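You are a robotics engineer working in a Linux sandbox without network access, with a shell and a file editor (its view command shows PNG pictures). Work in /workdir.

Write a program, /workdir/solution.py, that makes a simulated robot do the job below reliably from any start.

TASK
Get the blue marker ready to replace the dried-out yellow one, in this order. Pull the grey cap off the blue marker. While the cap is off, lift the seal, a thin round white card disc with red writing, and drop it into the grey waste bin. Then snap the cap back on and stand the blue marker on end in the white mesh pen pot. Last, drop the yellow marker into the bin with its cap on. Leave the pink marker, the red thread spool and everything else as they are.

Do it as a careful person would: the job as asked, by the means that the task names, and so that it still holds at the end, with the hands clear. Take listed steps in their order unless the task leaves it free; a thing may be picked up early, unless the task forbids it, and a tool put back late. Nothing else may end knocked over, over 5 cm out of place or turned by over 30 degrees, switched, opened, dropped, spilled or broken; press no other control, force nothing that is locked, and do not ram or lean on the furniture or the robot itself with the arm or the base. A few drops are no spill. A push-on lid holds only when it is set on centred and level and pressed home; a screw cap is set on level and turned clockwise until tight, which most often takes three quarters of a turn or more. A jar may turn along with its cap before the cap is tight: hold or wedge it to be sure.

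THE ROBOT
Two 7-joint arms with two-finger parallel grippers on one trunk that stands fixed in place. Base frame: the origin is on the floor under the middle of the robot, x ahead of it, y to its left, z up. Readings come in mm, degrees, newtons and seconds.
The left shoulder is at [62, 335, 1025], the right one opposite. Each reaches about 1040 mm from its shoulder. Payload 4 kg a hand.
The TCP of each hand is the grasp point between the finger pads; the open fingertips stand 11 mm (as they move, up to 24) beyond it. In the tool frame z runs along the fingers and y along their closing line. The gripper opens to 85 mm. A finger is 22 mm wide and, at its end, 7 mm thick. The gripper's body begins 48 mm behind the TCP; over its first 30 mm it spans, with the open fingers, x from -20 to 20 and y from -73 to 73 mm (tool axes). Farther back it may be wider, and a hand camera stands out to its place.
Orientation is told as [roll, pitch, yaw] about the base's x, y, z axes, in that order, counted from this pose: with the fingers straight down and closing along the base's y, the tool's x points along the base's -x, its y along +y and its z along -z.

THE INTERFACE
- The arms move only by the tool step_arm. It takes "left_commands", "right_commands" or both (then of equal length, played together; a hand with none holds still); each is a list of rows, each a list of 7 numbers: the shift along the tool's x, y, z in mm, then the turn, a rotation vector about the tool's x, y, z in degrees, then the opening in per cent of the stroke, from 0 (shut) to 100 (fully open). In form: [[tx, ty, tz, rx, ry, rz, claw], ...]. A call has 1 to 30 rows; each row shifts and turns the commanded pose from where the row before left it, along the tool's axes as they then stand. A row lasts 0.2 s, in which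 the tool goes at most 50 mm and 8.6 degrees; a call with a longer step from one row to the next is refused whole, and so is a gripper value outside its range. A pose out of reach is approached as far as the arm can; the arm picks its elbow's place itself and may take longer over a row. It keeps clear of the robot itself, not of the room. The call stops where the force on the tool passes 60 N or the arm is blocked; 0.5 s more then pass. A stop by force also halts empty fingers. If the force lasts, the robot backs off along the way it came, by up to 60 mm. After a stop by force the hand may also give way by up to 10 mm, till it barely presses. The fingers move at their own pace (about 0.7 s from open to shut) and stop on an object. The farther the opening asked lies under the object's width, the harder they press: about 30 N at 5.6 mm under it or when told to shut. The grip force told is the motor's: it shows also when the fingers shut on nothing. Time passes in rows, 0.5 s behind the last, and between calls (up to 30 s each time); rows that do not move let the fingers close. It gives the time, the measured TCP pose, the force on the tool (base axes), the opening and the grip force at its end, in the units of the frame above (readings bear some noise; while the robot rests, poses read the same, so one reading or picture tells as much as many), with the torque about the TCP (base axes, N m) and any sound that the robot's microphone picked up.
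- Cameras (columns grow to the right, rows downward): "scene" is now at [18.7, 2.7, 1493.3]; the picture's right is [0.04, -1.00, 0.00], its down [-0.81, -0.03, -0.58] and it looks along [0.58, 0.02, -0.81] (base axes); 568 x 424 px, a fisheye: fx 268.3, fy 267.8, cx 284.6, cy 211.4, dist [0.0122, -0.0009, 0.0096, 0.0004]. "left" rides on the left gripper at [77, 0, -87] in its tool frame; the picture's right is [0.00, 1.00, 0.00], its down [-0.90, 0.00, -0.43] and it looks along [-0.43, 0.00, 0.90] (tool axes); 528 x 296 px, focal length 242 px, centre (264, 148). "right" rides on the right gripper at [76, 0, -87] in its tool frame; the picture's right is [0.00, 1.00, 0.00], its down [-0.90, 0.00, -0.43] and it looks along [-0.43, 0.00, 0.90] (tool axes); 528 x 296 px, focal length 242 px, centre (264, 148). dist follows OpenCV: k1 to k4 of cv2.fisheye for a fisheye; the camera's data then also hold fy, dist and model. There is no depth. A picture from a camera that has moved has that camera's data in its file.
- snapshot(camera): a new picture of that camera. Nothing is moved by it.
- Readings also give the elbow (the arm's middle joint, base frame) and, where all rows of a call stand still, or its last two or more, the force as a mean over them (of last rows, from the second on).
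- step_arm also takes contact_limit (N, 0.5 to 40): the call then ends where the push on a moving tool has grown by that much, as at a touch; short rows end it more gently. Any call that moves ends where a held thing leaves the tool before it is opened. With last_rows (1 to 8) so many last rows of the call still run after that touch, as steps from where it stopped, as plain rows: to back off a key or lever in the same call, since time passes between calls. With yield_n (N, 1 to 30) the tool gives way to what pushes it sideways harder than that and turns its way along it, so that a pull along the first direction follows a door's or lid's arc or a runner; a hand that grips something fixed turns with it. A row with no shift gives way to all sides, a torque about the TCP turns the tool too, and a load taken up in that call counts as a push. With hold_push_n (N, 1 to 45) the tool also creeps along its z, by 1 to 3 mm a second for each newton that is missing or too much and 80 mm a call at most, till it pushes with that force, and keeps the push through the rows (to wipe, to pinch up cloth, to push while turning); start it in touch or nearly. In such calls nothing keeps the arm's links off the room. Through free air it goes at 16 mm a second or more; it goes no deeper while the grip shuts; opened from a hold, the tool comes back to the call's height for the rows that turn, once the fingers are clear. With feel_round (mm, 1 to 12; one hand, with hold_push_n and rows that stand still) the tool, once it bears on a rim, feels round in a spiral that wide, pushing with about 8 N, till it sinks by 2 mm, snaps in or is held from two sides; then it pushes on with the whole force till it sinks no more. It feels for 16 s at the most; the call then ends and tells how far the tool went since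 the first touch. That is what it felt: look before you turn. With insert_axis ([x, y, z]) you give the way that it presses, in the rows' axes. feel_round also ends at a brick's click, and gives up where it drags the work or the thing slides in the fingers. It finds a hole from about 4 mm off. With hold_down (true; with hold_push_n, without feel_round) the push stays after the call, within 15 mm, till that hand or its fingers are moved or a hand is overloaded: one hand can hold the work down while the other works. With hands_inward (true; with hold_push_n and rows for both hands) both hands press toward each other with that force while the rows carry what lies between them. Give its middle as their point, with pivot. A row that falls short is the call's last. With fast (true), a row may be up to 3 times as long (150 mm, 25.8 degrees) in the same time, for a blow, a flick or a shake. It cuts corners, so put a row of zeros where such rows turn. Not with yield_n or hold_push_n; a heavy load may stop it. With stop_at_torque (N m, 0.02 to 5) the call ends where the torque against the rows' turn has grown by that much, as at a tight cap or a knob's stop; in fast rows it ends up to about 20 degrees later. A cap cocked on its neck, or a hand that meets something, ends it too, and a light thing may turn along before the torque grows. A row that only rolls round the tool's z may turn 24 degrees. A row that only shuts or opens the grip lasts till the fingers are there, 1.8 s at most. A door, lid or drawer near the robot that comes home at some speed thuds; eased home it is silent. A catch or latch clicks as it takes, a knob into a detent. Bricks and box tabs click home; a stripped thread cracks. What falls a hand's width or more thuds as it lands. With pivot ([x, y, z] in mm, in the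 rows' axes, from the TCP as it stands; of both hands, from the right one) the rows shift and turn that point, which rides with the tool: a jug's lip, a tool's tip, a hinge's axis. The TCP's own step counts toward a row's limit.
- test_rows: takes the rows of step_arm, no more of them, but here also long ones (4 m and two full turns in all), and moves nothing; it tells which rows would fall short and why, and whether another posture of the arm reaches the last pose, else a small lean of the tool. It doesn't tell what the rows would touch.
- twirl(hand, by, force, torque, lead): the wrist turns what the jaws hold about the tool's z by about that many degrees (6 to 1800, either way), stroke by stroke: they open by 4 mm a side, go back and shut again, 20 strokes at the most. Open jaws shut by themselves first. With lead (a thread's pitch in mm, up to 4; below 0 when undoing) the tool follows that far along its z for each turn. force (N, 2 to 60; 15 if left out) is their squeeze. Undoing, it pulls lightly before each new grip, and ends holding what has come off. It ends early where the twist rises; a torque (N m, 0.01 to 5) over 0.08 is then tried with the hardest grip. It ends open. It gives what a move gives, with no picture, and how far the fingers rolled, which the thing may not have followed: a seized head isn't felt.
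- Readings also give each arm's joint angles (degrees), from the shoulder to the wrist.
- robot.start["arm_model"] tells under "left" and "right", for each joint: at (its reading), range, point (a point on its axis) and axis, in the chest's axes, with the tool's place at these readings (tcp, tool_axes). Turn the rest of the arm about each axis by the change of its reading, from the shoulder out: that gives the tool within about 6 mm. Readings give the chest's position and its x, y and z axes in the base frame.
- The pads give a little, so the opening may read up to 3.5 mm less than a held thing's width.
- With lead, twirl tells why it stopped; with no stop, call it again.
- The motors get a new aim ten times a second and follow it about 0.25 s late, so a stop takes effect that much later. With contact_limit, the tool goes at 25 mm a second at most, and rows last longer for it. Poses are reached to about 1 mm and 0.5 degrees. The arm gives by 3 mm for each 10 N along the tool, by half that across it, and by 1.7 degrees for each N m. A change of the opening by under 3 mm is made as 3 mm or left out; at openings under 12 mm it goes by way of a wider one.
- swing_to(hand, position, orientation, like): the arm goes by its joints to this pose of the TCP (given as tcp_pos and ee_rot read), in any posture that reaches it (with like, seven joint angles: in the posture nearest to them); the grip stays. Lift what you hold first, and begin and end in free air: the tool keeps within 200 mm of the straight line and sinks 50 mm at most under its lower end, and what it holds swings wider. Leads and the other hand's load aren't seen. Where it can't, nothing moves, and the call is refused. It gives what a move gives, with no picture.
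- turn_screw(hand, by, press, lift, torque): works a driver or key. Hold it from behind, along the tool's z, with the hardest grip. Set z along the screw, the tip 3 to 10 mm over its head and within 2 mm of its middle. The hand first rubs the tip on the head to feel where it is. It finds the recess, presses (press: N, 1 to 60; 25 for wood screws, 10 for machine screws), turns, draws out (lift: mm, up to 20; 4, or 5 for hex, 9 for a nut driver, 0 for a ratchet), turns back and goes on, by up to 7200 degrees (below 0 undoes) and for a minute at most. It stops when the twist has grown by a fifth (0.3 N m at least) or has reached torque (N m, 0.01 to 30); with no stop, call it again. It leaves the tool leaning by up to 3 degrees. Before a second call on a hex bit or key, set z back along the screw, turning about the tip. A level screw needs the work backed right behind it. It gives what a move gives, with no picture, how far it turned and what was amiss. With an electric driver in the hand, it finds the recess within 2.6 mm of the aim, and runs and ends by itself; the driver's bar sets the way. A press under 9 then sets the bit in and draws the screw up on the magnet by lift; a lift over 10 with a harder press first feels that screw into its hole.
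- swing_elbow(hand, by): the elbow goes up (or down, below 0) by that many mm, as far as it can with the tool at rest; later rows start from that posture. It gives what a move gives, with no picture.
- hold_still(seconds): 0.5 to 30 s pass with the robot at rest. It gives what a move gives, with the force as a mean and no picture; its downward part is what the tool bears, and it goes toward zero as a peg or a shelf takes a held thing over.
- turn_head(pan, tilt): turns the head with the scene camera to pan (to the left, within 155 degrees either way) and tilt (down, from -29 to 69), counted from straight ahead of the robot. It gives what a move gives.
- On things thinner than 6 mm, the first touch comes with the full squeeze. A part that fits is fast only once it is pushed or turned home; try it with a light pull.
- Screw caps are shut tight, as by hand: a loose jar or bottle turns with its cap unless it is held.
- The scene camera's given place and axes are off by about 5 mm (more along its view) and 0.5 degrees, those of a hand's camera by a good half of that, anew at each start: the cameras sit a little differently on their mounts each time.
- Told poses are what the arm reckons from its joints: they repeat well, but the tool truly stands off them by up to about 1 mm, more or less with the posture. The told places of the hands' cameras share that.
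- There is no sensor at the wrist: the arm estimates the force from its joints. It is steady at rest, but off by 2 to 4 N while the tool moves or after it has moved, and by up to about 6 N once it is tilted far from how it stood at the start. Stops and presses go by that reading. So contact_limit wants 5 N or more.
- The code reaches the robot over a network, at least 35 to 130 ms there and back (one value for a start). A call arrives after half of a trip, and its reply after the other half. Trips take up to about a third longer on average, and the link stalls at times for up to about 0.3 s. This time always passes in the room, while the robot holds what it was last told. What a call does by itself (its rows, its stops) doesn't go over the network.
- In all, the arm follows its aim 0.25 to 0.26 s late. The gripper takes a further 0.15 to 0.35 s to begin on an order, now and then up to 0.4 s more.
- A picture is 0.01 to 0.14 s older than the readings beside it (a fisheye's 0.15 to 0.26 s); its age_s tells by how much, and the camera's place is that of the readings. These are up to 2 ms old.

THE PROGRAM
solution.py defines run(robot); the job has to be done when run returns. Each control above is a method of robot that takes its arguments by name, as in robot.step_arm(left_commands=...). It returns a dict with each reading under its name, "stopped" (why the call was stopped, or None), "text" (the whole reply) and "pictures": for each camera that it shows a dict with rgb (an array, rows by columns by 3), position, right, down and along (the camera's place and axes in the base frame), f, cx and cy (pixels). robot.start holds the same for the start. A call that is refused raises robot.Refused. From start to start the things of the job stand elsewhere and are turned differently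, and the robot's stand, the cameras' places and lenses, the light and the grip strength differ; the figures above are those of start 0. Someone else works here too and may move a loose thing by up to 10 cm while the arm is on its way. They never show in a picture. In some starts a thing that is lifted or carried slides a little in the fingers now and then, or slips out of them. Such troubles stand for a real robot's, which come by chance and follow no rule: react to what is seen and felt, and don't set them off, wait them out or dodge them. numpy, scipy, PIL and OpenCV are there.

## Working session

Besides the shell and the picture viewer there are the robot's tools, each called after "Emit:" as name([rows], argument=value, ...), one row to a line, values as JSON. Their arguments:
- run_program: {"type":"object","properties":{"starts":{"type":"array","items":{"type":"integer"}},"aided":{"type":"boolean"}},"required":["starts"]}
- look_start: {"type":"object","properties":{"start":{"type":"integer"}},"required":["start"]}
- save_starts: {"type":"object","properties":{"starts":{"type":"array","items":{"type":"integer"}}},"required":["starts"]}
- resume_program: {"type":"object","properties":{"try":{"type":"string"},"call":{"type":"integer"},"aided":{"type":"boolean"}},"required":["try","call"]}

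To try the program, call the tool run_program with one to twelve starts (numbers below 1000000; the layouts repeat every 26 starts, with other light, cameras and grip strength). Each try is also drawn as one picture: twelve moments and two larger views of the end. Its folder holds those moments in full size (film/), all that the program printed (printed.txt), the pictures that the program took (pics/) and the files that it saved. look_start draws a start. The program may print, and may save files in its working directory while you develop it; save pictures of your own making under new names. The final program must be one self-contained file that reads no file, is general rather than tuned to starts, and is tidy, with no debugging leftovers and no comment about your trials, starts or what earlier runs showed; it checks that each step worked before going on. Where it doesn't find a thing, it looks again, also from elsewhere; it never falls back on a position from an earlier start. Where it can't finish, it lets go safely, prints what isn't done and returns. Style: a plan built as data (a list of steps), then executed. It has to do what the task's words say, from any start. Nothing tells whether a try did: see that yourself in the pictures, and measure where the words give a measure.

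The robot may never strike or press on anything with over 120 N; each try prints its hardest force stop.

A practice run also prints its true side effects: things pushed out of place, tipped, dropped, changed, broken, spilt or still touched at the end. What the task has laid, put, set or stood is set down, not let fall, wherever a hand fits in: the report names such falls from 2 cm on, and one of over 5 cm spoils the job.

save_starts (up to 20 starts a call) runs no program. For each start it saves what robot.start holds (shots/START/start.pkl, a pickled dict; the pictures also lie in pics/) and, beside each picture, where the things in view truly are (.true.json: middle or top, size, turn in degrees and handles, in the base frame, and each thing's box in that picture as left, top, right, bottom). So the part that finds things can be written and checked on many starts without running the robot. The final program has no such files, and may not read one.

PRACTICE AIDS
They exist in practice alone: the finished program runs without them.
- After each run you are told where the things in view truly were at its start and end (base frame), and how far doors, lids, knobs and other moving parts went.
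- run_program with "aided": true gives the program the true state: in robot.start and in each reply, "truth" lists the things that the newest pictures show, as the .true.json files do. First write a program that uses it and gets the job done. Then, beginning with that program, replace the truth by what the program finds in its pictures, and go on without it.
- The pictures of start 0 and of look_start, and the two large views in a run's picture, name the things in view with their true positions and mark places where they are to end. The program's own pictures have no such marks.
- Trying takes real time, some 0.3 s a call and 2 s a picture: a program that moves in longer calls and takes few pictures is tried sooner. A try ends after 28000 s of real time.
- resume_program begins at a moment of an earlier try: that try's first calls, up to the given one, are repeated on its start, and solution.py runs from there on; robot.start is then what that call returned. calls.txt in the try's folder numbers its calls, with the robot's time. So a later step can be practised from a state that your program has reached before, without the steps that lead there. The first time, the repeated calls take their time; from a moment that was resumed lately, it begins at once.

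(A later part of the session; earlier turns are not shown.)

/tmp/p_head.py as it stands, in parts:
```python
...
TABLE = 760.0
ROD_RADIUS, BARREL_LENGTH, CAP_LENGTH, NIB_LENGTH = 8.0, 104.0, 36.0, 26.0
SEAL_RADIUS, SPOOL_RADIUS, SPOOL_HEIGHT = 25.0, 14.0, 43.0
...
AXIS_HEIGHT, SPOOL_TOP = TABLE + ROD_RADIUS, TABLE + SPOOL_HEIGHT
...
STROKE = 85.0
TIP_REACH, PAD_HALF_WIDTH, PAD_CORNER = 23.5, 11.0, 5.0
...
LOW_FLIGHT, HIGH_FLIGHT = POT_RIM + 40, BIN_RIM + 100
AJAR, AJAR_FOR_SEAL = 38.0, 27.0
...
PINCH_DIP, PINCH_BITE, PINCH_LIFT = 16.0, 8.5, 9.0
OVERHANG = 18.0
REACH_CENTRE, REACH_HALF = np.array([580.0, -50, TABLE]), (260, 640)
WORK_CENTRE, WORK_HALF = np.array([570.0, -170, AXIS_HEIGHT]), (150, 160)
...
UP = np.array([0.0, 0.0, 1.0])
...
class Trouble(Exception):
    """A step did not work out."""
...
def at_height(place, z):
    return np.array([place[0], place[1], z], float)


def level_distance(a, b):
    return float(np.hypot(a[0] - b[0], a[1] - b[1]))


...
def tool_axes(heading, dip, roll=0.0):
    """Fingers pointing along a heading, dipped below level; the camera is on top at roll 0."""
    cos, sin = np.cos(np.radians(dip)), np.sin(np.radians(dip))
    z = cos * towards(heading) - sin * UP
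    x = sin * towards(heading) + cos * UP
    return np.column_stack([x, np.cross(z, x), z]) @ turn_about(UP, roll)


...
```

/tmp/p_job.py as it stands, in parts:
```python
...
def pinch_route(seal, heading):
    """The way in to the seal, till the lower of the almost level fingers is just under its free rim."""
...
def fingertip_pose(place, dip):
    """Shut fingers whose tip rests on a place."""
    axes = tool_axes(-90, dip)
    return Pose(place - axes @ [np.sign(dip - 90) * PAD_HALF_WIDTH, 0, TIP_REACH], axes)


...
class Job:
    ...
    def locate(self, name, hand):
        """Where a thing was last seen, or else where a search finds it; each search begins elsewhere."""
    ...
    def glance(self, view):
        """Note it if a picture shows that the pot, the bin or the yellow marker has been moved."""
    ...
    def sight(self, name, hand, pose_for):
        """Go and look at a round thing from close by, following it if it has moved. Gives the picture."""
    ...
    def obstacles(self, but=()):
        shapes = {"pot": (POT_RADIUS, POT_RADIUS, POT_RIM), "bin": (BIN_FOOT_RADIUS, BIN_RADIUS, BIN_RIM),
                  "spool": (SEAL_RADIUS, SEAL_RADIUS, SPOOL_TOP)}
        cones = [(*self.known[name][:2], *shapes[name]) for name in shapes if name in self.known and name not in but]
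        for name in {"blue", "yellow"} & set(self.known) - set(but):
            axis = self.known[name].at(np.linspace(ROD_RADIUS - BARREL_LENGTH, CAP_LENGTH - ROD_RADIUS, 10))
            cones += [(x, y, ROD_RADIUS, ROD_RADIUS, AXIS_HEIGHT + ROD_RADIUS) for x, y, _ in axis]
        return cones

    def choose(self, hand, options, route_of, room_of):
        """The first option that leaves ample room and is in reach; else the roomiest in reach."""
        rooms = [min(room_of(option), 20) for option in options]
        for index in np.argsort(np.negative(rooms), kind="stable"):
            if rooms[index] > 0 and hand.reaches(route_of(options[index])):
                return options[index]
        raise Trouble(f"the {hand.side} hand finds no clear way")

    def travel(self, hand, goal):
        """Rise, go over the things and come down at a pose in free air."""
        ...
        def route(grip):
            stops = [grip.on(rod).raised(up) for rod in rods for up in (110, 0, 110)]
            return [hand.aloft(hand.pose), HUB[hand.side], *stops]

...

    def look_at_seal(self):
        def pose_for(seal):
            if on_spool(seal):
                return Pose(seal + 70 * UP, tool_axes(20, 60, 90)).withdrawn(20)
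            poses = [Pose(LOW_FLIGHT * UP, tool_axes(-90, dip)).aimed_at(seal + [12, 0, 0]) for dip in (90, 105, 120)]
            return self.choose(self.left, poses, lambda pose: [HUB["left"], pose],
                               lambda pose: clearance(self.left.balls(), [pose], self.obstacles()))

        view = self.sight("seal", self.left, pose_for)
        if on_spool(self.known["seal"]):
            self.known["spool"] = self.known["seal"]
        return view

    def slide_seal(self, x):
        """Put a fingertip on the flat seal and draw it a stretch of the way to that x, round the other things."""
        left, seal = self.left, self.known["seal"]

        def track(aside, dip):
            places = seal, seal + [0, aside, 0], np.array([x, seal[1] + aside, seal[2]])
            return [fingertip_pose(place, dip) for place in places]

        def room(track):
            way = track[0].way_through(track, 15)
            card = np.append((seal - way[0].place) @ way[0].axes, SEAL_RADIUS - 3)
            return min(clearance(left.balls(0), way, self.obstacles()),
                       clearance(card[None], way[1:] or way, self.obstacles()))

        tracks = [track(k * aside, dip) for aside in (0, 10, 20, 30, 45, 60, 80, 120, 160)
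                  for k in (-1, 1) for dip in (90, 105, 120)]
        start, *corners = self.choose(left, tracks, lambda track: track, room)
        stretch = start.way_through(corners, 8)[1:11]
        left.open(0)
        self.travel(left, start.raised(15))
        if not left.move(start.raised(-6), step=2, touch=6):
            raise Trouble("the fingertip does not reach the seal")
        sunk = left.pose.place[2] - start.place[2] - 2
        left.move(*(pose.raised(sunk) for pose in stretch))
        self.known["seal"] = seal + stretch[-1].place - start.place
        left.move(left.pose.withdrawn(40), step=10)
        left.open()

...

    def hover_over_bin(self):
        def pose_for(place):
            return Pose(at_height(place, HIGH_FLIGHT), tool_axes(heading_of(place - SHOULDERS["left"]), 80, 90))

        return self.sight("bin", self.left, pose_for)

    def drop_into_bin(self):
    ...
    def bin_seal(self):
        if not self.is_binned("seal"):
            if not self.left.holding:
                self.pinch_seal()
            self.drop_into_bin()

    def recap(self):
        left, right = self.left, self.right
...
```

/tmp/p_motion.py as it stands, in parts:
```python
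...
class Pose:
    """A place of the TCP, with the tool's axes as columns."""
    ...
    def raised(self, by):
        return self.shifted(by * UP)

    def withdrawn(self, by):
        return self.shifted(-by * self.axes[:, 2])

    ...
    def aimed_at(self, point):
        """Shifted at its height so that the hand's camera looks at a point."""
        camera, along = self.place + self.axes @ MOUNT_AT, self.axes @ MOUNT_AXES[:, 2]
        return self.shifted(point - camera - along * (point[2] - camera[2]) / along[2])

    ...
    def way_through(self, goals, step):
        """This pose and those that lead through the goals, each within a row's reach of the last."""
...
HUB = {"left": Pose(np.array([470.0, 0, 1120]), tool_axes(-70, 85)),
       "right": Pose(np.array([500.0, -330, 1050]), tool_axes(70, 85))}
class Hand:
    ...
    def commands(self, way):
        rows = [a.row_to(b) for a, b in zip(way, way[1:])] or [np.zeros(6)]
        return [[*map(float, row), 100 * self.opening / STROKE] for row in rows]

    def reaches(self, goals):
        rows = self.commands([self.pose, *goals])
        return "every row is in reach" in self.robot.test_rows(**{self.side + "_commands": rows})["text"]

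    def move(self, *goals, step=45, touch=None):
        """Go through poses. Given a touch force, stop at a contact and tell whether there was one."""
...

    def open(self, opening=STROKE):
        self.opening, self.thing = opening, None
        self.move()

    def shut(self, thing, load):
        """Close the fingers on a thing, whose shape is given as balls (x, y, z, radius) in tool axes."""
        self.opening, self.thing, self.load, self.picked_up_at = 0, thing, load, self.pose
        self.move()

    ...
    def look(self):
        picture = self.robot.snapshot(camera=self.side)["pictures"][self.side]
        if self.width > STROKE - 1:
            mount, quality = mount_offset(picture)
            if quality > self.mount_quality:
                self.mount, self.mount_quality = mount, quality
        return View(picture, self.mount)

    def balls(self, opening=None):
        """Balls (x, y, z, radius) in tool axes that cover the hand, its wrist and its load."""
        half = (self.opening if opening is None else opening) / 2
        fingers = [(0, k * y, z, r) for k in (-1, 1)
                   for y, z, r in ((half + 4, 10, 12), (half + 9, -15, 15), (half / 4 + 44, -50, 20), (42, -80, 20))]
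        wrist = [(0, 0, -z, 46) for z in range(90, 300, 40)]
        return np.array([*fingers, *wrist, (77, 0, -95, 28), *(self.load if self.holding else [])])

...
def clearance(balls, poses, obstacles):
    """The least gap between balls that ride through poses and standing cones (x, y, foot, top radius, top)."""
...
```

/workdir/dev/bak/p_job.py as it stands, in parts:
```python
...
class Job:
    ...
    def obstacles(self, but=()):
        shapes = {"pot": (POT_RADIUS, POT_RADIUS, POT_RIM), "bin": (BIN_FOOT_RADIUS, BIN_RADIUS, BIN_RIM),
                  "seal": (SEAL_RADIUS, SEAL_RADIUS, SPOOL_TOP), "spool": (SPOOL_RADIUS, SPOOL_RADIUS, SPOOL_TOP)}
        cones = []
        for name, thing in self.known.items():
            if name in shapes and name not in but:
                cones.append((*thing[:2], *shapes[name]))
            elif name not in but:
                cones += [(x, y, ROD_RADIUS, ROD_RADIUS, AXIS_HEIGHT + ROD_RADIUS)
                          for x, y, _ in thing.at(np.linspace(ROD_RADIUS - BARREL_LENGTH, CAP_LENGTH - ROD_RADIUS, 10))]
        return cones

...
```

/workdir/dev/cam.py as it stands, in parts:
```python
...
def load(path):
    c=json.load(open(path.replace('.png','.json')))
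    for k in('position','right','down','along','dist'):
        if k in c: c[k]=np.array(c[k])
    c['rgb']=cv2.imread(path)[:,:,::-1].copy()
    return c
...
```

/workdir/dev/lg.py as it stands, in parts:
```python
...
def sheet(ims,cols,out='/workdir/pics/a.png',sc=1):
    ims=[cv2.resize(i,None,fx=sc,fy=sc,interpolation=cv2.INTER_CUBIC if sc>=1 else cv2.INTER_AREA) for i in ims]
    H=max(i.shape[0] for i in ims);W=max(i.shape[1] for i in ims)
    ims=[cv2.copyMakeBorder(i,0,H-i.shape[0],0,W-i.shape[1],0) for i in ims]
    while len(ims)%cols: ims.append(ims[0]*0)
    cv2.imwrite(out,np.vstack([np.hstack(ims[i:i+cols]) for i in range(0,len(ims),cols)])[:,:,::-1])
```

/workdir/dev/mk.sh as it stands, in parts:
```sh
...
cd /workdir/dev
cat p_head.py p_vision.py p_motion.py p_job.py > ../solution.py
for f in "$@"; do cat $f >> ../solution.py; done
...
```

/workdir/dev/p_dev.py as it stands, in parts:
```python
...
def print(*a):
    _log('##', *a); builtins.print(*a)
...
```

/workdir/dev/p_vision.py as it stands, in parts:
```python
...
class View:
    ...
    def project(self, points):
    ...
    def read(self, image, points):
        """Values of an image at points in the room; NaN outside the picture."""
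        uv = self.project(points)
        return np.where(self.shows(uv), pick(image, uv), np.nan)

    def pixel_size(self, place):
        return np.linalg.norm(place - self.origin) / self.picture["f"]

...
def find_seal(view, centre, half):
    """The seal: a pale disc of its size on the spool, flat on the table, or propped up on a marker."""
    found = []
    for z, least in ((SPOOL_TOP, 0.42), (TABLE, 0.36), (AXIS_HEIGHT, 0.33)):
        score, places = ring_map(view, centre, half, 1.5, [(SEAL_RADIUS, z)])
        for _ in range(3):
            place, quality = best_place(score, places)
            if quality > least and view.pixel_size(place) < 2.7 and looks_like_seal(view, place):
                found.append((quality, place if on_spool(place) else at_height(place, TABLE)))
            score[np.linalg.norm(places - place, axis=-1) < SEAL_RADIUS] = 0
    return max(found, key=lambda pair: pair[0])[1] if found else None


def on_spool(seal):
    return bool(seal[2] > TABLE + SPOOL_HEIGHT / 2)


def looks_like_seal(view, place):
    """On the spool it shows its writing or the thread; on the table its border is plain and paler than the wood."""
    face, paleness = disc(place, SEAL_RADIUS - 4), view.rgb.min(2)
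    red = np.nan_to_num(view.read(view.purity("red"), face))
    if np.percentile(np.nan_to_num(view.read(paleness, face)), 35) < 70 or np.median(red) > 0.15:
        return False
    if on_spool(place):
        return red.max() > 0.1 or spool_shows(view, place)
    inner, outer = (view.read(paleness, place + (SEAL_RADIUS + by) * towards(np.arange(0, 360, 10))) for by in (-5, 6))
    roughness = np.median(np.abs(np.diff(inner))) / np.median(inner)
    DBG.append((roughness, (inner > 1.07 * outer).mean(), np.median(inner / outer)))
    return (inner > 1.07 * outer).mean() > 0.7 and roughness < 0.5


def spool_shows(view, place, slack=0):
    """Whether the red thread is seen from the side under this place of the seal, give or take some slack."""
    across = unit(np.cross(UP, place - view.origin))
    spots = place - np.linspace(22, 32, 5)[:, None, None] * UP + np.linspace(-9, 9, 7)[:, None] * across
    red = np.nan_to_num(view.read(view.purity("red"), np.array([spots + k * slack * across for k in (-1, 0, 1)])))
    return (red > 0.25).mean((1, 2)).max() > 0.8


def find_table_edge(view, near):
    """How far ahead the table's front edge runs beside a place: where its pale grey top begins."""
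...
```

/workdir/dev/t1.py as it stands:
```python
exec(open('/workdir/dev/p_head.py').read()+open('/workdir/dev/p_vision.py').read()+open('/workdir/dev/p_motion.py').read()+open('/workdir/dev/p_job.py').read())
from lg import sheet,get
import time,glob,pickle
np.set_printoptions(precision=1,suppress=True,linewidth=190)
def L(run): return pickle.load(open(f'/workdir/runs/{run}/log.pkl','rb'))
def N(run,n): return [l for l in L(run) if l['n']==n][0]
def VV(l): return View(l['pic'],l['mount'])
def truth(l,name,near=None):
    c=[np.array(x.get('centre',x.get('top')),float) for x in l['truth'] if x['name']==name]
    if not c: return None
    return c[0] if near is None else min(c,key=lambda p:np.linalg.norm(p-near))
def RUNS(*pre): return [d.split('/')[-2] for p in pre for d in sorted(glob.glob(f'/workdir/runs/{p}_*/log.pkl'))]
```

```bash
cd /workdir/dev && cat > t34.py <<'EOF'
exec(open('t1.py').read())
res=pickle.load(open('/tmp/r33.pkl','rb'))
ims=[]
F=[x for x in res if x[0]=='F' and x[8]<0.024 and x[6]>0.35 and (x[6]+0.5*x[9])>0.76]
for x in F[:30]:
    print(x[1][-9:],x[2],x[3],x[4],x[5],np.round(x[6:],3).tolist())
    l=N(x[1],x[2]); v=VV(l); u=v.project(x[5]).astype(int); im=cv2.copyMakeBorder(l['pic']['rgb'],40,40,40,40,0)[u[1]:u[1]+80,u[0]:u[0]+80]; ims.append(im)
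print(len(F)); sheet(ims,8,sc=1.7)
print([ (x[1][-3:],x[2],np.round(x[6:10],2).tolist()) for x in res if x[0]=='T' and x[6]+0.5*x[9]<0.9])
EOF
python t34.py
```

```text
_start103 6 right 760.0 [ 823.  -392.6  760. ] [0.394, 2.667, 0.004, 0.778, 1.466]
_start103 6 right 768.0 [ 816.7 -392.5  768. ] [0.377, 2.625, 0.005, 0.778, 1.477]
_start104 6 right 760.0 [ 824.5 -396.8  760. ] [0.438, 2.67, 0.016, 0.75, 1.561]
_start104 6 right 768.0 [ 830.1 -419.6  768. ] [0.429, 2.667, 0.014, 0.778, 1.46]
_start104 6 right 768.0 [ 817.8 -396.3  768. ] [0.427, 2.627, 0.016, 0.75, 1.552]
_start106 118 left 760.0 [744.4 275.  760. ] [0.444, 1.582, 0.021, 0.833, 1.931]
_start106 118 left 768.0 [738.3 265.5 768. ] [0.442, 1.525, 0.022, 0.75, 1.788]
_start107 126 left 760.0 [801.  222.2 760. ] [0.414, 1.598, 0.02, 0.806, 1.572]
_start107 126 left 768.0 [793.9 213.3 768. ] [0.448, 1.54, 0.02, 0.75, 1.479]
_start109 103 left 760.0 [744.8 220.4 760. ] [0.45, 1.592, 0.019, 0.75, 1.705]
_start109 103 left 768.0 [738.2 212.1 768. ] [0.456, 1.537, 0.017, 0.778, 1.342]
_start104 6 right 760.0 [ 824.6 -397.2  760. ] [0.436, 2.672, 0.02, 0.75, 1.53]
_start104 6 right 768.0 [ 817.9 -397.   768. ] [0.42, 2.629, 0.022, 0.75, 1.516]
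_start104 6 right 768.0 [ 830.5 -420.4  768. ] [0.413, 2.669, 0.012, 0.778, 1.496]
_start104 7 right 768.0 [ 827.  -422.9  768. ] [0.42, 2.66, 0.017, 0.778, 1.512]
_start123 173 left 768.0 [792.5 211.9 768. ] [0.419, 1.547, 0.02, 0.778, 1.72]
_start124 253 left 760.0 [792.  270.5 760. ] [0.454, 1.591, 0.014, 0.806, 1.881]
_start124 253 left 768.0 [786.8 261.8 768. ] [0.484, 1.539, 0.016, 0.75, 1.719]
_start125 6 right 768.0 [ 797.4 -539.3  768. ] [0.403, 2.673, 0.008, 0.722, 1.163]
_start128 123 left 768.0 [838.  221.3 768. ] [0.382, 1.763, 0.022, 0.778, 1.394]
_start200 103 left 760.0 [744.9 226.4 760. ] [0.43, 1.596, 0.017, 0.944, 1.862]
_start200 103 left 768.0 [738.  216.1 768. ] [0.438, 1.536, 0.016, 0.944, 1.833]
_start201 8 left 760.0 [539.7 525.  760. ] [0.371, 2.528, 0.021, 0.806, 1.247]
_start201 8 left 768.0 [538.2 521.1 768. ] [0.385, 2.491, 0.021, 0.833, 1.255]
_start202 126 left 760.0 [796.9 272.7 760. ] [0.411, 1.57, 0.022, 0.75, 2.027]
_start204 6 right 760.0 [ 820.3 -397.9  760. ] [0.46, 2.659, 0.015, 0.778, 1.604]
_start204 6 right 768.0 [ 813.9 -397.7  768. ] [0.456, 2.617, 0.013, 0.778, 1.596]
_start204 6 right 768.0 [ 826.2 -421.3  768. ] [0.426, 2.656, 0.013, 0.778, 1.486]
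_start204 7 right 760.0 [ 820.7 -398.5  760. ] [0.462, 2.661, 0.013, 0.778, 1.637]
_start204 7 right 768.0 [ 814.3 -398.4  768. ] [0.466, 2.619, 0.014, 0.778, 1.617]
39
[('122', 71, [0.47, 2.57, 0.01, 0.78]), ('122', 90, [0.41, 0.97, 0.01, 0.86]), ('122', 137, [0.4, 1.02, 0.01, 0.78]), ('122', 137, [0.42, 0.98, 0.01, 0.86]), ('122', 142, [0.5, 2.56, 0.02, 0.72]), ('122', 160, [0.43, 0.97, 0.01, 0.83]), ('126', 65, [0.41, 0.98, 0.0, 0.89]), ('128', 92, [0.44, 1.02, 0.01, 0.89]), ('128', 92, [0.46, 0.98, 0.01, 0.86]), ('128', 99, [0.45, 1.01, 0.01, 0.89]), ('128', 99, [0.46, 0.97, 0.01, 0.86]), ('128', 116, [0.43, 1.02, 0.01, 0.92]), ('128', 116, [0.45, 0.98, 0.01, 0.89]), ('128', 123, [0.45, 1.01, 0.01, 0.89]), ('128', 123, [0.46, 0.97, 0.01, 0.86])]
```

View /workdir/pics/a.png

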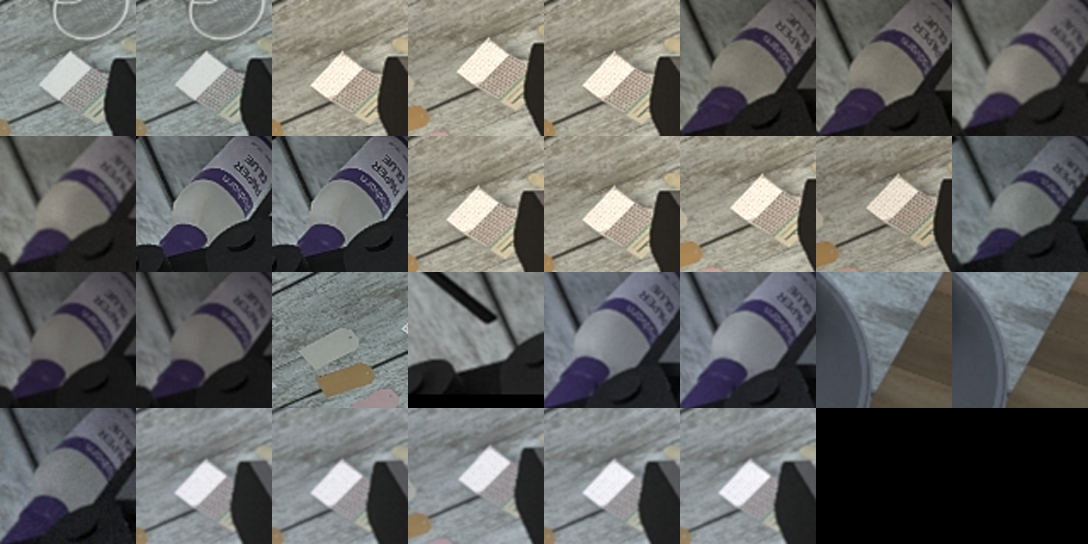

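```bash
cd /workdir/dev && python - <<'EOF'
s=open('p_vision.py').read()
s=s.replace('''    for z, least in ((SPOOL_TOP, 0.42), (TABLE, 0.36), (AXIS_HEIGHT, 0.33)):''','''    for z in (SPOOL_TOP, TABLE, AXIS_HEIGHT):''')
s=s.replace('''            if quality > least and view.pixel_size(place) < 2.7 and looks_like_seal(view, place):
''','''            coarseness = view.pixel_size(place)
            least = 0.42 if on_spool(place) else 0.24 + 0.125 * coarseness
            if quality > least and coarseness < 2.7 and looks_like_seal(view, place):
''')
s=s.replace('''    DBG.append((roughness, (inner > 1.07 * outer).mean(), np.median(inner / outer)))
    return (inner > 1.07 * outer).mean() > 0.7 and roughness < 0.5
''','''    return (inner > 1.07 * outer).mean() > 0.7 and roughness < 0.02 and np.percentile(inner, 80) > 125
''')
open('p_vision.py','w').write(s)
EOF
cat > t35.py <<'EOF'
exec(open('t1.py').read())
from multiprocessing import Pool
def one(r):
    out=[]; S=None; n=0
    for l in L(r):
        s=truth(l,'round greeting topper'); S=s if s is not None else S
        if not any(k in l['tag'] for k in ('locate','look_at_seal','survey','watch<take<bin','sight<pinch')): continue
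        if l['cam']=='scene': continue
        v=VV(l); p=find_seal(v,REACH_CENTRE,REACH_HALF); n+=1
        if p is not None and (S is None or level_distance(S,p)>7 or abs(S[2]-p[2])>15): out.append(f"WRONG {r} {l['n']} {l['tag'][:16]} {p} {S} px{v.pixel_size(p):.1f}")
        if p is None and s is not None and s[2]<810 and v.pixel_size(s)<2.1 and 'bin' not in l['tag']: out.append(f"miss {r} {l['n']} {l['tag'][:16]} {S} px{v.pixel_size(s):.1f}")
    return out
with Pool(2) as p:
    for o in p.map(one,RUNS('013','017','018')):
        for x in o: print(x)
EOF
python t35.py | head -50
```

```text
WRONG 013_start101 6 survey [596.6 -19.3 803. ] [600. -10. 803.] px2.5
WRONG 013_start103 6 survey [651.5  -1.9 803. ] [650. -10. 803.] px2.6
WRONG 013_start109 103 watch<take<bin_y [744.8 220.4 760. ] [451. 378. 764.] px1.6
WRONG 017_start123 6 look_from<locate [599.2 -17.3 803. ] [600. -10. 803.] px2.5
WRONG 017_start128 5 look_from<locate [604.7  34.8 803. ] [600.  40. 803.] px2.4
WRONG 018_start200 103 watch<take<bin_y [738.  216.1 760. ] [499. 323. 764.] px1.6
WRONG 018_start203 6 look_from<locate [648.2 -20.4 803. ] [650. -10. 803.] px2.5
WRONG 018_start208 5 look_from<locate [646.1  -2.8 803. ] [650. -10. 803.] px2.6
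WRONG 018_start209 5 look_from<locate [555.9 -28.9 760. ] [550. -10. 803.] px2.7
```

```bash
cd /workdir/dev && python - <<'EOF'
s=open('p_vision.py').read()
s=s.replace('''                found.append((quality, place if on_spool(place) else at_height(place, TABLE)))
''','''                found.append((quality + 0.08, place) if on_spool(place) else (quality, at_height(place, TABLE)))
''')
open('p_vision.py','w').write(s)

s=open('p_job.py').read()
s=s.replace('''                  "spool": (SEAL_RADIUS, SEAL_RADIUS, SPOOL_TOP)}
''','''                  "spool": (SPOOL_RADIUS, SPOOL_RADIUS, SPOOL_TOP)}
        if on_spool(self.known.get("seal", 0 * UP)):
            shapes["seal"] = (SEAL_RADIUS, SEAL_RADIUS, SPOOL_TOP)
''')
a=s.index('    def look_at_seal('); b=s.index('    def hover_over_bin(')
s=s[:a]+'''    def look_at_seal(self):
        def pose_for(seal):
            poses = [Pose(seal + 70 * UP, tool_axes(20, 60, 90)).withdrawn(20)] * on_spool(seal)
            poses += [Pose(LOW_FLIGHT * UP, tool_axes(-90, dip)).aimed_at(seal + [12, 0, 0]) for dip in (90, 105, 120)]
            return self.choose(self.left, poses, lambda pose: [HUB["left"], pose],
                               lambda pose: clearance(self.left.balls(), [pose], self.obstacles()))

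        view = self.sight("seal", self.left, pose_for)
        if on_spool(self.known["seal"]):
            self.known["spool"] = self.known["seal"]
        return view

    def drag_track(self, seal, x):
        """The way of a fingertip that draws the seal from where it lies to that x, round the other things."""
        fingers, all_things, tall_things = self.left.balls(0), self.obstacles(), self.obstacles(but=["yellow"])
        touches = [(0, 0, 0)] + [(-9, 0, 0), (9, 0, 0), (0, -9, 0), (0, 9, 0)] * bool(seal[0] - x > DRAG + 20)

        def card_way(ahead, aside):
            corners = seal + [(ahead, 0, 0), (ahead, aside, 0), (x - seal[0], aside, 0)]
            return Pose(seal, np.eye(3)).way_through([Pose(corner, np.eye(3)) for corner in corners], 8)

        def card_room(way):
            return clearance(np.array([[0, 0, 0, SEAL_RADIUS - 3]]), way[3:] or way[-1:], all_things)

        ways = [card_way(ahead, k * aside) for aside in range(0, 170, 6) for k in (-1, 1) for ahead in (0, 24)]
        ways = sorted(ways, key=lambda way: len(way) - 1.5 * min(card_room(way), 15))[:4]
        tracks = [(card_room(way), [fingertip_pose(pose.place + touch, dip) for pose in way])
                  for way in ways for touch in touches for dip in (90, 105, 120)]
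        return self.choose(self.left, tracks, lambda track: [track[1][0], track[1][-1]],
                           lambda track: min(4 * track[0], clearance(fingers, track[1], tall_things)))[1]

    def slide_seal(self, x):
        """Put a fingertip on the lying seal and draw it a stretch of the way to that x."""
        left, seal = self.left, self.known["seal"]
        start, *stretch = self.drag_track(seal, x)[:1 + int(DRAG / 8)]
        left.open(0)
        self.travel(left, start.raised(30))
        touched = left.move(start.raised(18), start.raised(-6), step=2, touch=6)
        height = left.pose.place[2] - start.place[2]
        if not touched or height > 2 * ROD_RADIUS + 2:
            raise Trouble("the fingertip does not come down on the seal")
        left.press_along(*(pose.raised(height) for pose in stretch), force=6)
        self.known["seal"] = seal + stretch[-1].place - start.place
        left.move(left.pose.withdrawn(40), step=10)
        left.open()

    def free_seal(self):
        """See to it that the seal's rim stands free: off its spool, or over the table's edge."""
        for _ in range(10):
            view, seal = self.look_at_seal(), self.known["seal"]
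            if on_spool(seal):
                return
            self.glance(view)
            edge = find_table_edge(view, seal)
            if edge is None:
                raise Trouble("the table's edge is not seen")
            goal = edge + SEAL_RADIUS - OVERHANG
            if seal[0] - goal < 2.5:
                return
            self.slide_seal(goal)
        raise Trouble("the seal does not slide to the table's edge")

    def pinch_seal(self):
        """Take the seal by its two faces."""
        self.free_seal()
        left, seal = self.left, self.known["seal"]
        opening = AJAR_FOR_SEAL if on_spool(seal) else AJAR

        def room(route):
            return clearance(left.balls(opening), route[1:], self.obstacles(but=["seal", "spool"] * on_spool(seal)))

        routes = [pinch_route(seal, heading) for heading in (0, 20, -20, 40, -40)]
        *approach, pose = self.choose(left, routes, lambda route: route, room)
        left.opening = opening
        left.move(*approach)
        if on_spool(seal) and not spool_shows(left.look(), seal, slack=10):
            raise Trouble("the seal has been moved")
        left.move(pose, step=5)
        left.shut("seal", [(0, 0, TIP_REACH + SEAL_RADIUS - PINCH_BITE, SEAL_RADIUS + 8)])
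        del self.known["seal"]
        left.move(pose.raised(25), step=15)
        if not left.holding:
            raise Trouble("the fingers missed the seal")
        left.move(Pose(pose.place + [-60 if on_spool(seal) else 60, 0, 110], tool_axes(20, 40, 90)))

    def carry_seal(self):
        """Take the seal over the bin's mouth without standing it on edge, where the arm allows that."""
        over = at_height(self.locate("bin", self.left), HIGH_FLIGHT)
        poses = (Pose(over, tool_axes(heading, dip, 90)) for dip in (40, 50, 60) for heading in (20, -10, 50, -40))
        pose = next((pose for pose in poses if self.left.reaches([pose])), None)
        if pose:
            self.travel(self.left, pose)

'''+s[b:]
s=s.replace('''                self.pinch_seal()
            self.drop_into_bin()
''','''                self.pinch_seal()
                self.carry_seal()
            self.drop_into_bin()
''')
open('p_job.py','w').write(s)

s=open('p_head.py').read()
s=s.replace("OVERHANG = 18.0\n","OVERHANG, DRAG = 18.0, 80.0\n")
open('p_head.py','w').write(s)

s=open('p_motion.py').read()
s=s.replace('''    def open(self, opening=STROKE):''','''    def press_along(self, *goals, force):
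        """Go through poses while the fingers keep pushing with a force."""
        rows = self.commands([self.pose, *goals])
        reply = self.robot.step_arm(**{self.side + "_commands": rows}, hold_push_n=force)
        self.readings.update(reply)
        self.pose = self.measured
        if reply["stopped"]:
            raise Trouble(reply["stopped"])

    def open(self, opening=STROKE):''')
open('p_motion.py','w').write(s)
EOF
grep -n "slide_seal\|_wrap" p_dev.py; echo "FAULTS = [lambda g: ['drop', 'seal', int(g.integers(1, 20))]]" > f_seal.py; ./mk.sh p_dev.py f_seal.py
```

```text
56:def _wrap(name):
66:for _n in ('watch', 'sight', 'locate', 'cap_gap', 'carry_grip', 'work_spot', 'press_cap_on', 'is_potted', 'is_binned', 'slide_seal'): _wrap(_n)
1362 ../solution.py
```

Emit:
run_program(starts=[120,122,126,127,128,130], aided=true)

```text
start 120: the program ran to its end; ended at 546 s after 458 calls; force stops 0; side effects: none; picture: runs/019_start120/film.png
truly, at the start (base frame, mm): marker middle [600.0, -202.0, 768.0], turned -90.0 degrees; round greeting topper middle [600.0, -60.0, 803.0], turned -90.0 degrees; pen pot top [670.0, -436.0, 764.0], turned 163.0 degrees; marker middle [580.0, 38.0, 768.0], turned -90.0 degrees; waste bin middle [560.0, 250.0, 895.0], turned -90.0 degrees
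truly, at the end (base frame, mm): marker middle [668.0, -441.0, 829.0], turned 100.0 degrees; round greeting topper middle [547.0, 251.0, 764.0], turned -89.0 degrees; bin top [560.0, 250.0, 764.0], turned -90.0 degrees; pen pot top [670.0, -436.0, 764.0], turned 163.0 degrees; marker middle [589.0, 241.0, 772.0], turned -10.0 degrees; marker cap middle [668.0, -441.0, 886.0], turned 100.0 degrees; waste bin middle [560.0, 250.0, 895.0], turned -90.0 degrees; pen pot middle [670.0, -436.0, 809.0], turned 163.0 degrees
truly, parts that move: gift box lip turns from 0 (shut) to 36 (open) degrees: -0 at the start, -0 to -0 on the way, -0 at the end; tapered flap turns from 90 (shut) to -2 (open) degrees: -2 at the start, -2 to -2 on the way, -2 at the end; gift box side turns from 0 (shut) to 10 (open) degrees: 0 at the start, 0 to 0 on the way, 0 at the end; square flap turns from 90 (shut) to 6 (open) degrees: 6 at the start, 6 to 6 on the way, 6 at the end; rhinestone pack end turns from -30 (shut) to 30 (open) degrees: 16.5 at the start, 16.5 to 16.5 on the way, 16.5 at the end; gift box lip turns from 0 (shut) to 36 (open) degrees: -0 at the start, -0 to -0 on the way, -0 at the end; gift box lip turns from 0 (shut) to 36 (open) degrees: -0 at the start, -0 to -0 on the way, -0 at the end
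FAULT ['drop', 'seal', 3]
Could not drop the seal into the bin: INJECTED: the held thing left the tool.
Could not drop the seal into the bin: the seal does not slide to the table's edge.
The job is done.

start 122: the program ran to its end; ended at 358 s after 314 calls; force stops 0; side effects: none; picture: runs/019_start122/film.png
truly, at the start (base frame, mm): marker middle [550.0, -152.0, 768.0], turned -90.0 degrees; round greeting topper middle [550.0, -10.0, 803.0], turned -90.0 degrees; pen pot top [500.0, -533.0, 764.0], turned -116.0 degrees; marker middle [530.0, 88.0, 768.0], turned -90.0 degrees; waste bin middle [521.0, 325.0, 895.0], turned -96.0 degrees
truly, at the end (base frame, mm): marker middle [501.0, -534.0, 829.0], turned 85.0 degrees; round greeting topper middle [509.0, 324.0, 764.0], turned -76.0 degrees; bin top [521.0, 325.0, 764.0], turned -96.0 degrees; pen pot top [500.0, -533.0, 764.0], turned -116.0 degrees; marker middle [551.0, 324.0, 772.0], turned 6.0 degrees; marker cap middle [501.0, -534.0, 886.0], turned 86.0 degrees; waste bin middle [521.0, 325.0, 895.0], turned -96.0 degrees; pen pot middle [500.0, -533.0, 809.0], turned -116.0 degrees
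truly, parts that move: gift box lip turns from 0 (shut) to 36 (open) degrees: -0 at the start, -0 to -0 on the way, -0 at the end; tapered flap turns from 90 (shut) to -2 (open) degrees: -2 at the start, -2 to -2 on the way, -2 at the end; gift box side turns from 0 (shut) to 10 (open) degrees: 0 at the start, 0 to 0 on the way, 0 at the end; square flap turns from 90 (shut) to 6 (open) degrees: 6 at the start, 6 to 6 on the way, 6 at the end; rhinestone pack end turns from -30 (shut) to 30 (open) degrees: 16.5 at the start, 16.5 to 16.5 on the way, 16.5 at the end; gift box lip turns from 0 (shut) to 36 (open) degrees: -0 at the start, -0 to -0 on the way, -0 at the end; gift box lip turns from 0 (shut) to 36 (open) degrees: -0 at the start, -0 to -0 on the way, -0 at the end
FAULT ['drop', 'seal', 4]
Could not drop the seal into the bin: INJECTED: the held thing left the tool.
Could not drop the seal into the bin: the seal does not slide to the table's edge.
The job is done.

start 126: the program ran to its end; ended at 320 s after 261 calls; force stops 0; side effects: none; picture: runs/019_start126/film.png
truly, at the start (base frame, mm): marker middle [650.0, -152.0, 768.0], turned -90.0 degrees; round greeting topper middle [650.0, -10.0, 803.0], turned -90.0 degrees; pen pot top [539.0, -407.0, 764.0], turned 145.0 degrees; marker middle [630.0, 88.0, 768.0], turned -90.0 degrees; waste bin middle [575.0, 297.0, 895.0], turned -90.0 degrees
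truly, at the end (base frame, mm): marker middle [650.0, -152.0, 768.0], turned -90.0 degrees; round greeting topper middle [675.0, -5.0, 782.0], turned -84.0 degrees; pen pot top [539.0, -407.0, 764.0], turned 145.0 degrees; marker middle [630.0, 88.0, 768.0], turned -90.0 degrees; waste bin middle [575.0, 297.0, 895.0], turned -90.0 degrees; pen pot middle [539.0, -407.0, 809.0], turned 145.0 degrees
truly, parts that move: gift box lip turns from 0 (shut) to 36 (open) degrees: -0 at the start, -0 to -0 on the way, -0 at the end; tapered flap turns from 90 (shut) to -2 (open) degrees: -2 at the start, -2 to -2 on the way, -2 at the end; gift box side turns from 0 (shut) to 10 (open) degrees: 0 at the start, 0 to 0 on the way, 0 at the end; square flap turns from 90 (shut) to 6 (open) degrees: 6 at the start, 6 to 6 on the way, 6 at the end; rhinestone pack end turns from -30 (shut) to 30 (open) degrees: 16.5 at the start, 16.5 to 16.5 on the way, 16.5 at the end; gift box lip turns from 0 (shut) to 36 (open) degrees: -0 at the start, -0 to -0 on the way, -0 at the end; gift box lip turns from 0 (shut) to 36 (open) degrees: -0 at the start, -0 to -0 on the way, -0 at the end
FAULT ['drop', 'seal', 1]
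Could not drop the seal into the bin: INJECTED: the held thing left the tool.
Could not drop the seal into the bin: the seal is not where it was.
Could not drop the seal into the bin: the seal is nowhere to be seen.
Could not drop the seal into the bin: the seal is not where it was.
Could not drop the seal into the bin: the seal is not where it was.
Not done: drop the seal into the bin; snap the cap back on; stand the blue marker in the pen pot; drop the yellow marker into the bin.

start 127: the program ran to its end; ended at 294 s after 252 calls; force stops 0; side effects: none; picture: runs/019_start127/film.png
truly, at the start (base frame, mm): marker middle [600.0, -152.0, 768.0], turned -90.0 degrees; round greeting topper middle [600.0, -10.0, 803.0], turned -90.0 degrees; pen pot top [621.0, -393.0, 764.0], turned -179.0 degrees; marker middle [580.0, 88.0, 768.0], turned -90.0 degrees; waste bin middle [567.0, 333.0, 895.0], turned 92.0 degrees
truly, at the end (base frame, mm): marker middle [619.0, -391.0, 829.0], turned 104.0 degrees; round greeting topper middle [554.0, 318.0, 764.0], turned -60.0 degrees; bin top [567.0, 333.0, 764.0], turned 92.0 degrees; pen pot top [621.0, -393.0, 764.0], turned -179.0 degrees; marker middle [610.0, 341.0, 772.0], turned 112.0 degrees; marker cap middle [619.0, -391.0, 886.0], turned 104.0 degrees; waste bin middle [567.0, 333.0, 895.0], turned 92.0 degrees; pen pot middle [621.0, -393.0, 809.0], turned -179.0 degrees
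truly, parts that move: gift box lip turns from 0 (shut) to 36 (open) degrees: -0 at the start, -0 to -0 on the way, -0 at the end; tapered flap turns from 90 (shut) to -2 (open) degrees: -2 at the start, -2 to -2 on the way, -2 at the end; gift box side turns from 0 (shut) to 10 (open) degrees: 0 at the start, 0 to 0 on the way, 0 at the end; square flap turns from 90 (shut) to 6 (open) degrees: 6 at the start, 6 to 6 on the way, 6 at the end; rhinestone pack end turns from -30 (shut) to 30 (open) degrees: 16.5 at the start, 16.5 to 16.5 on the way, 16.5 at the end; gift box lip turns from 0 (shut) to 36 (open) degrees: -0 at the start, -0 to -0 on the way, -0 at the end; gift box lip turns from 0 (shut) to 36 (open) degrees: -0 at the start, -0 to -0 on the way, -0 at the end
FAULT ['drop', 'seal', 16]
Could not drop the seal into the bin: INJECTED: the held thing left the tool.
Could not drop the seal into the bin: stopped in row 6 (left hand): the held thing left the tool; the commanded pose is now the measured one.
The job is done.

start 128: the program ran to its end; ended at 173 s after 153 calls; force stops 0; side effects: none; picture: runs/019_start128/film.png
truly, at the start (base frame, mm): marker middle [600.0, -102.0, 768.0], turned -90.0 degrees; round greeting topper middle [600.0, 40.0, 803.0], turned -90.0 degrees; pen pot top [553.0, -303.0, 764.0], turned -103.0 degrees; marker middle [580.0, 138.0, 768.0], turned -90.0 degrees
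truly, at the end (base frame, mm): marker middle [555.0, -305.0, 829.0], turned 113.0 degrees; round greeting topper middle [465.0, 467.0, 764.0], turned -84.0 degrees; bin top [528.0, 464.0, 764.0], turned 79.0 degrees; pen pot top [553.0, -303.0, 764.0], turned -103.0 degrees; marker middle [560.0, 484.0, 772.0], turned 8.0 degrees; marker cap middle [555.0, -305.0, 886.0], turned 114.0 degrees; waste bin middle [528.0, 464.0, 895.0], turned 79.0 degrees; pen pot middle [553.0, -303.0, 809.0], turned -103.0 degrees
truly, parts that move: gift box lip turns from 0 (shut) to 36 (open) degrees: -0 at the start, -0 to -0 on the way, -0 at the end; tapered flap turns from 90 (shut) to -2 (open) degrees: -2 at the start, -2 to -2 on the way, -2 at the end; gift box side turns from 0 (shut) to 10 (open) degrees: 0 at the start, 0 to 0 on the way, 0 at the end; square flap turns from 90 (shut) to 6 (open) degrees: 6 at the start, 6 to 6 on the way, 6 at the end; rhinestone pack end turns from -30 (shut) to 30 (open) degrees: 16.5 at the start, 16.5 to 16.5 on the way, 16.5 at the end; gift box lip turns from 0 (shut) to 36 (open) degrees: -0 at the start, -0 to -0 on the way, -0 at the end; gift box lip turns from 0 (shut) to 36 (open) degrees: -0 at the start, -0 to -0 on the way, -0 at the end; card blank front turns from 0 (shut) to 150 (open) degrees: 30 at the start, 30 to 30 on the way, 30 at the end
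FAULT ['drop', 'seal', 18]
Could not drop the seal into the bin: INJECTED: the held thing left the tool.
The job is done.

start 130: the program ran to its end; ended at 347 s after 290 calls; force stops 0; side effects: none; picture: runs/019_start130/film.png
truly, at the start (base frame, mm): marker middle [650.0, -152.0, 768.0], turned -90.0 degrees; round greeting topper middle [650.0, -10.0, 803.0], turned -90.0 degrees; pen pot top [545.0, -432.0, 764.0], turned -119.0 degrees; marker middle [630.0, 88.0, 768.0], turned -90.0 degrees
truly, at the end (base frame, mm): marker middle [545.0, -429.0, 829.0], turned 98.0 degrees; round greeting topper middle [595.0, 302.0, 764.0], turned -68.0 degrees; bin top [610.0, 300.0, 764.0], turned -90.0 degrees; pen pot top [545.0, -432.0, 764.0], turned -119.0 degrees; marker middle [628.0, 296.0, 772.0], turned -5.0 degrees; marker cap middle [545.0, -429.0, 886.0], turned 99.0 degrees; waste bin middle [610.0, 300.0, 895.0], turned -90.0 degrees; pen pot middle [545.0, -432.0, 809.0], turned -119.0 degrees
truly, parts that move: gift box lip turns from 0 (shut) to 36 (open) degrees: -0 at the start, -0 to -0 on the way, -0 at the end; tapered flap turns from 90 (shut) to -2 (open) degrees: -2 at the start, -2 to -2 on the way, -2 at the end; gift box side turns from 0 (shut) to 10 (open) degrees: 0 at the start, 0 to 0 on the way, 0 at the end; square flap turns from 90 (shut) to 6 (open) degrees: 6 at the start, 6 to 6 on the way, 6 at the end; rhinestone pack end turns from -30 (shut) to 30 (open) degrees: 16.5 at the start, 16.5 to 16.5 on the way, 16.5 at the end; gift box lip turns from 0 (shut) to 36 (open) degrees: -0 at the start, -0 to -0 on the way, -0 at the end; gift box lip turns from 0 (shut) to 36 (open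) degrees: -0 at the start, -0 to -0 on the way, -0 at the end; card blank front turns from 0 (shut) to 150 (open) degrees: 30 at the start, 30 to 30 on the way, 30 at the end
FAULT ['drop', 'seal', 12]
Could not drop the seal into the bin: INJECTED: the held thing left the tool.
Could not drop the seal into the bin: the seal does not slide to the table's edge.
The job is done.
```

```bash
cd /workdir/runs && for s in 120 122 130; do echo "== $s"; grep "look_at_seal<free\|press_along\|= edge\|carry_seal" 019_start$s/log.txt | grep -v "travel<sight\|= edge" | sed 's/<[a-z_<]*//; s/ q \[.*//' | cut -c1-110 | head -30; done; grep -h "carry_seal" 019*/log.txt | cut -c1-170
```

```text
== 120
38 snap left sight marker cap[600, -309, 768]/-8.0/90
67 snap left sight
73 l press_along 95.1 [484.6 -35.8 785.7] F [0.7, 2.9, 4.8] w 0.0
79 snap left sight round gree[568, -46, 770]/-76.0/156
89 snap left sight
95 l press_along 121.6 [485.7 -35.7 785.6] F [1.3, 2.3, 6.6] w 0.0
101 snap left sight marker[579, 39, 768]/-92.0/90 marker cap[581, -18, 768]/-89.0/90
111 snap left sight
117 l press_along 149.4 [485.8 -29.7 785.7] F [2.1, 1.5, 7.4] w 0.0
123 snap left sight round gree[568, -47, 770]/-77.0/157
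127 snap left sight
133 l press_along 166.8 [485.4 -35.8 785.5] F [2.4, 1.5, 7.2] w 0.0
139 snap left sight round gree[567, -47, 769]/-78.0/158
158 snap left sight
164 l press_along 204.2 [484.5 -31.9 785.4] F [1.6, 2.1, 8.1] w 0.0
170 snap left sight marker[578, 39, 768]/-101.0/90 marker cap[582, -18, 768]/-88.0/90
174 snap left sight
192 snap left sight
198 l press_along 242.7 [484.3 -36.7 785.5] F [2.9, 2.5, 7.0] w 0.0
204 snap left sight round gree[566, -46, 769]/-78.0/159 marker[578, 40, 768]/-103.0/90 marker cap[582, -17, 76
211 snap left sight
217 l press_along 267.6 [483.2 -36.8 785.5] F [2.0, 1.3, 5.9] w 0.0
223 snap left sight round gree[566, -47, 769]/-78.0/159
227 snap left sight
233 l press_along 284.5 [484.3 -37.  785.6] F [0.0, 0.3, 6.5] w 0.0
239 snap left sight marker[577, 41, 768]/-104.0/90 marker cap[583, -16, 768]/-86.0/90
243 snap left sight
255 snap left sight
261 l press_along 315.7 [483.7 -38.  785.6] F [2.0, 3.2, 5.9] w 0.0
267 snap left sight round gree[565, -46, 768]/-78.0/161 marker[577, 42, 768]/-110.0/90 marker cap[583, -15, 76
== 122
36 snap left sight
65 snap left sight
71 l press_along 91.5 [445.4  28.4 785.8] F [5.8, 2.8, 5.3] w 0.0
77 snap left sight round gree[508, 9, 769]/-71.0/158 marker[525, 89, 768]/-178.0/90 marker cap[527, 32, 768]/-
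81 snap left sight
87 l press_along 107.4 [437.4  17.8 784.1] F [8.2, 1.0, 7.5] w 0.0
93 snap left sight marker cap[549, -260, 768]/-8.0/90
97 snap left sight
103 l press_along 123.2 [436.8  17.8 784.2] F [4.6, 0.3, 5.5] w 0.0
109 snap left sight round gree[507, 9, 769]/-72.0/160 marker[524, 89, 768]/-177.0/90 marker cap[528, 32, 768]/
113 snap left sight
119 l press_along 138.8 [436.   20.4 784. ] F [6.1, 0.1, 8.1] w 0.0
125 snap left sight marker[524, 90, 768]/-176.0/90 marker cap[528, 33, 768]/-176.0/90
129 snap left sight marker cap[550, -260, 768]/-13.0/90
135 l press_along 154.6 [435.7  21.5 783.9] F [6.1, 1.7, 6.2] w 0.0
141 snap left sight round gree[506, 9, 768]/-71.0/161 marker[523, 90, 768]/-175.0/90 marker cap[529, 33, 768]/
145 snap left sight
151 l press_along 170.5 [429.9  21.5 784. ] F [6.5, 3.0, 5.7] w 0.0
157 snap left sight round gree[505, 9, 768]/-70.0/162
161 snap left sight
167 l press_along 186.0 [430.7  20.6 783.8] F [7.7, 0.8, 7.4] w 0.0
173 snap left sight round gree[503, 8, 767]/-70.0/165 marker[522, 90, 768]/-172.0/90 marker cap[530, 33, 768]/
177 snap left sight
183 l press_along 203.1 [428.   18.9 784.2] F [4.7, 2.0, 5.3] w 0.0
189 snap left sight round gree[439, 5, 760]/-71.0/180 marker[521, 90, 768]/-170.0/90 marker cap[531, 33, 768]/
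195 l press_along 217.1 [379.8   2.1 784.3] F [4.2, 1.0, 5.4] w 0.0
201 snap left sight round gree[392, 2, 760]/-72.0/180
207 l press_along 229.5 [380.7  -0.8 784.3] F [5.7, 1.9, 4.9] w 0.0
216 snap left sight round gree[383, 0, 760]/-72.0/180
222 l press_along 250.3 [378.5  -1.6 784.3] F [2.5, 1.8, 4.4] w 0.0
== 130
36 snap left sight marker cap[650, -259, 768]/10.0/90
47 l travel 53.2 [ 573.6  105.8 1130.3] F [1.6, 0.3, -1.0] w 0.0
68 snap left sight
74 l press_along 90.9 [511.9  84.3 784.1] F [3.8, 1.1, 5.5] w 0.0
80 snap left sight round gree[523, 84, 760]/-64.0/180
86 l press_along 105.3 [479.   81.6 784. ] F [3.3, -1.1, 6.3] w 0.0
92 snap left sight round gree[485, 82, 760]/-64.0/180
98 l press_along 118.9 [478.5  80.9 784.2] F [3.8, 0.3, 4.5] w 0.0
104 snap left sight round gree[483, 81, 760]/-64.0/180
110 l press_along 132.0 [477.5  80.5 784. ] F [2.1, 0.0, 3.0] w 0.0
116 snap left sight round gree[482, 81, 760]/-64.0/180
122 l press_along 145.3 [477.3  79.4 784. ] F [2.2, -0.6, 2.7] w 0.0
128 snap left sight round gree[480, 81, 760]/-64.0/180
134 l press_along 159.6 [477.8  80.1 784. ] F [1.5, 0.3, 5.1] w 0.0
140 snap left sight
146 l press_along 173.1 [477.3  79.6 784. ] F [1.3, 1.5, 4.2] w 0.0
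152 snap left sight round gree[481, 81, 760]/-64.0/180
158 l press_along 186.4 [477.9  79.2 784.1] F [2.0, 0.2, 2.5] w 0.0
164 snap left sight round gree[480, 80, 760]/-64.0/180
170 l press_along 200.1 [477.5  79.9 784. ] F [1.1, 0.6, 3.6] w 0.0
176 snap left sight
182 l press_along 213.6 [477.9  79.  784.1] F [3.2, 0.4, 2.6] w 0.0
191 snap left sight
197 l press_along 234.5 [478.4  79.3 784.1] F [3.7, -0.1, 4.2] w 0.0
203 snap left sight round gree[479, 81, 760]/-64.0/180
212 l travel 254.8 [ 609.8  296.6 1126.2] F [2.4, -0.7, 0.0] w 0.4
379 l travel<carry_seal<bin_seal 454.7 [ 561.2  248.6 1130. ] F [-2.0, 0.1, 0.2] w 0.3 q [ 26   4  -4 107  54  47   9]
237 l travel<carry_seal<bin_seal 271.0 [ 524.2  320.8 1127.6] F [-0.9, 1.8, 0.1] w 0.5 q [ 21  -5   1 116  52  39  17]
69 l travel<carry_seal<bin_seal 77.4 [ 558.2  290.5 1130.7] F [-2.2, 1.0, 1.3] w 0.0 q [ 20   1  -4 111  54  41  13]
172 l travel<carry_seal<bin_seal 203.2 [ 567.2  331.8 1126.8] F [-1.8, 1.1, 0.1] w 0.5 q [ 18   0   3 112  50  34  21]
73 l travel<carry_seal<bin_seal 80.7 [ 528.3  419.9 1128.6] F [-0.7, -1.5, 2.1] w 0.0 q [-13  -6 -10 118  32  23  49]
47 l travel<carry_seal<bin_seal 53.2 [ 573.6  105.8 1130.3] F [1.6, 0.3, -1.0] w 0.0 q [91 27 68 93 19 45 27]
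212 l travel<carry_seal<bin_seal 254.8 [ 609.8  296.6 1126.2] F [2.4, -0.7, 0.0] w 0.4 q [ 24   7   6 104  50  37  19]
```

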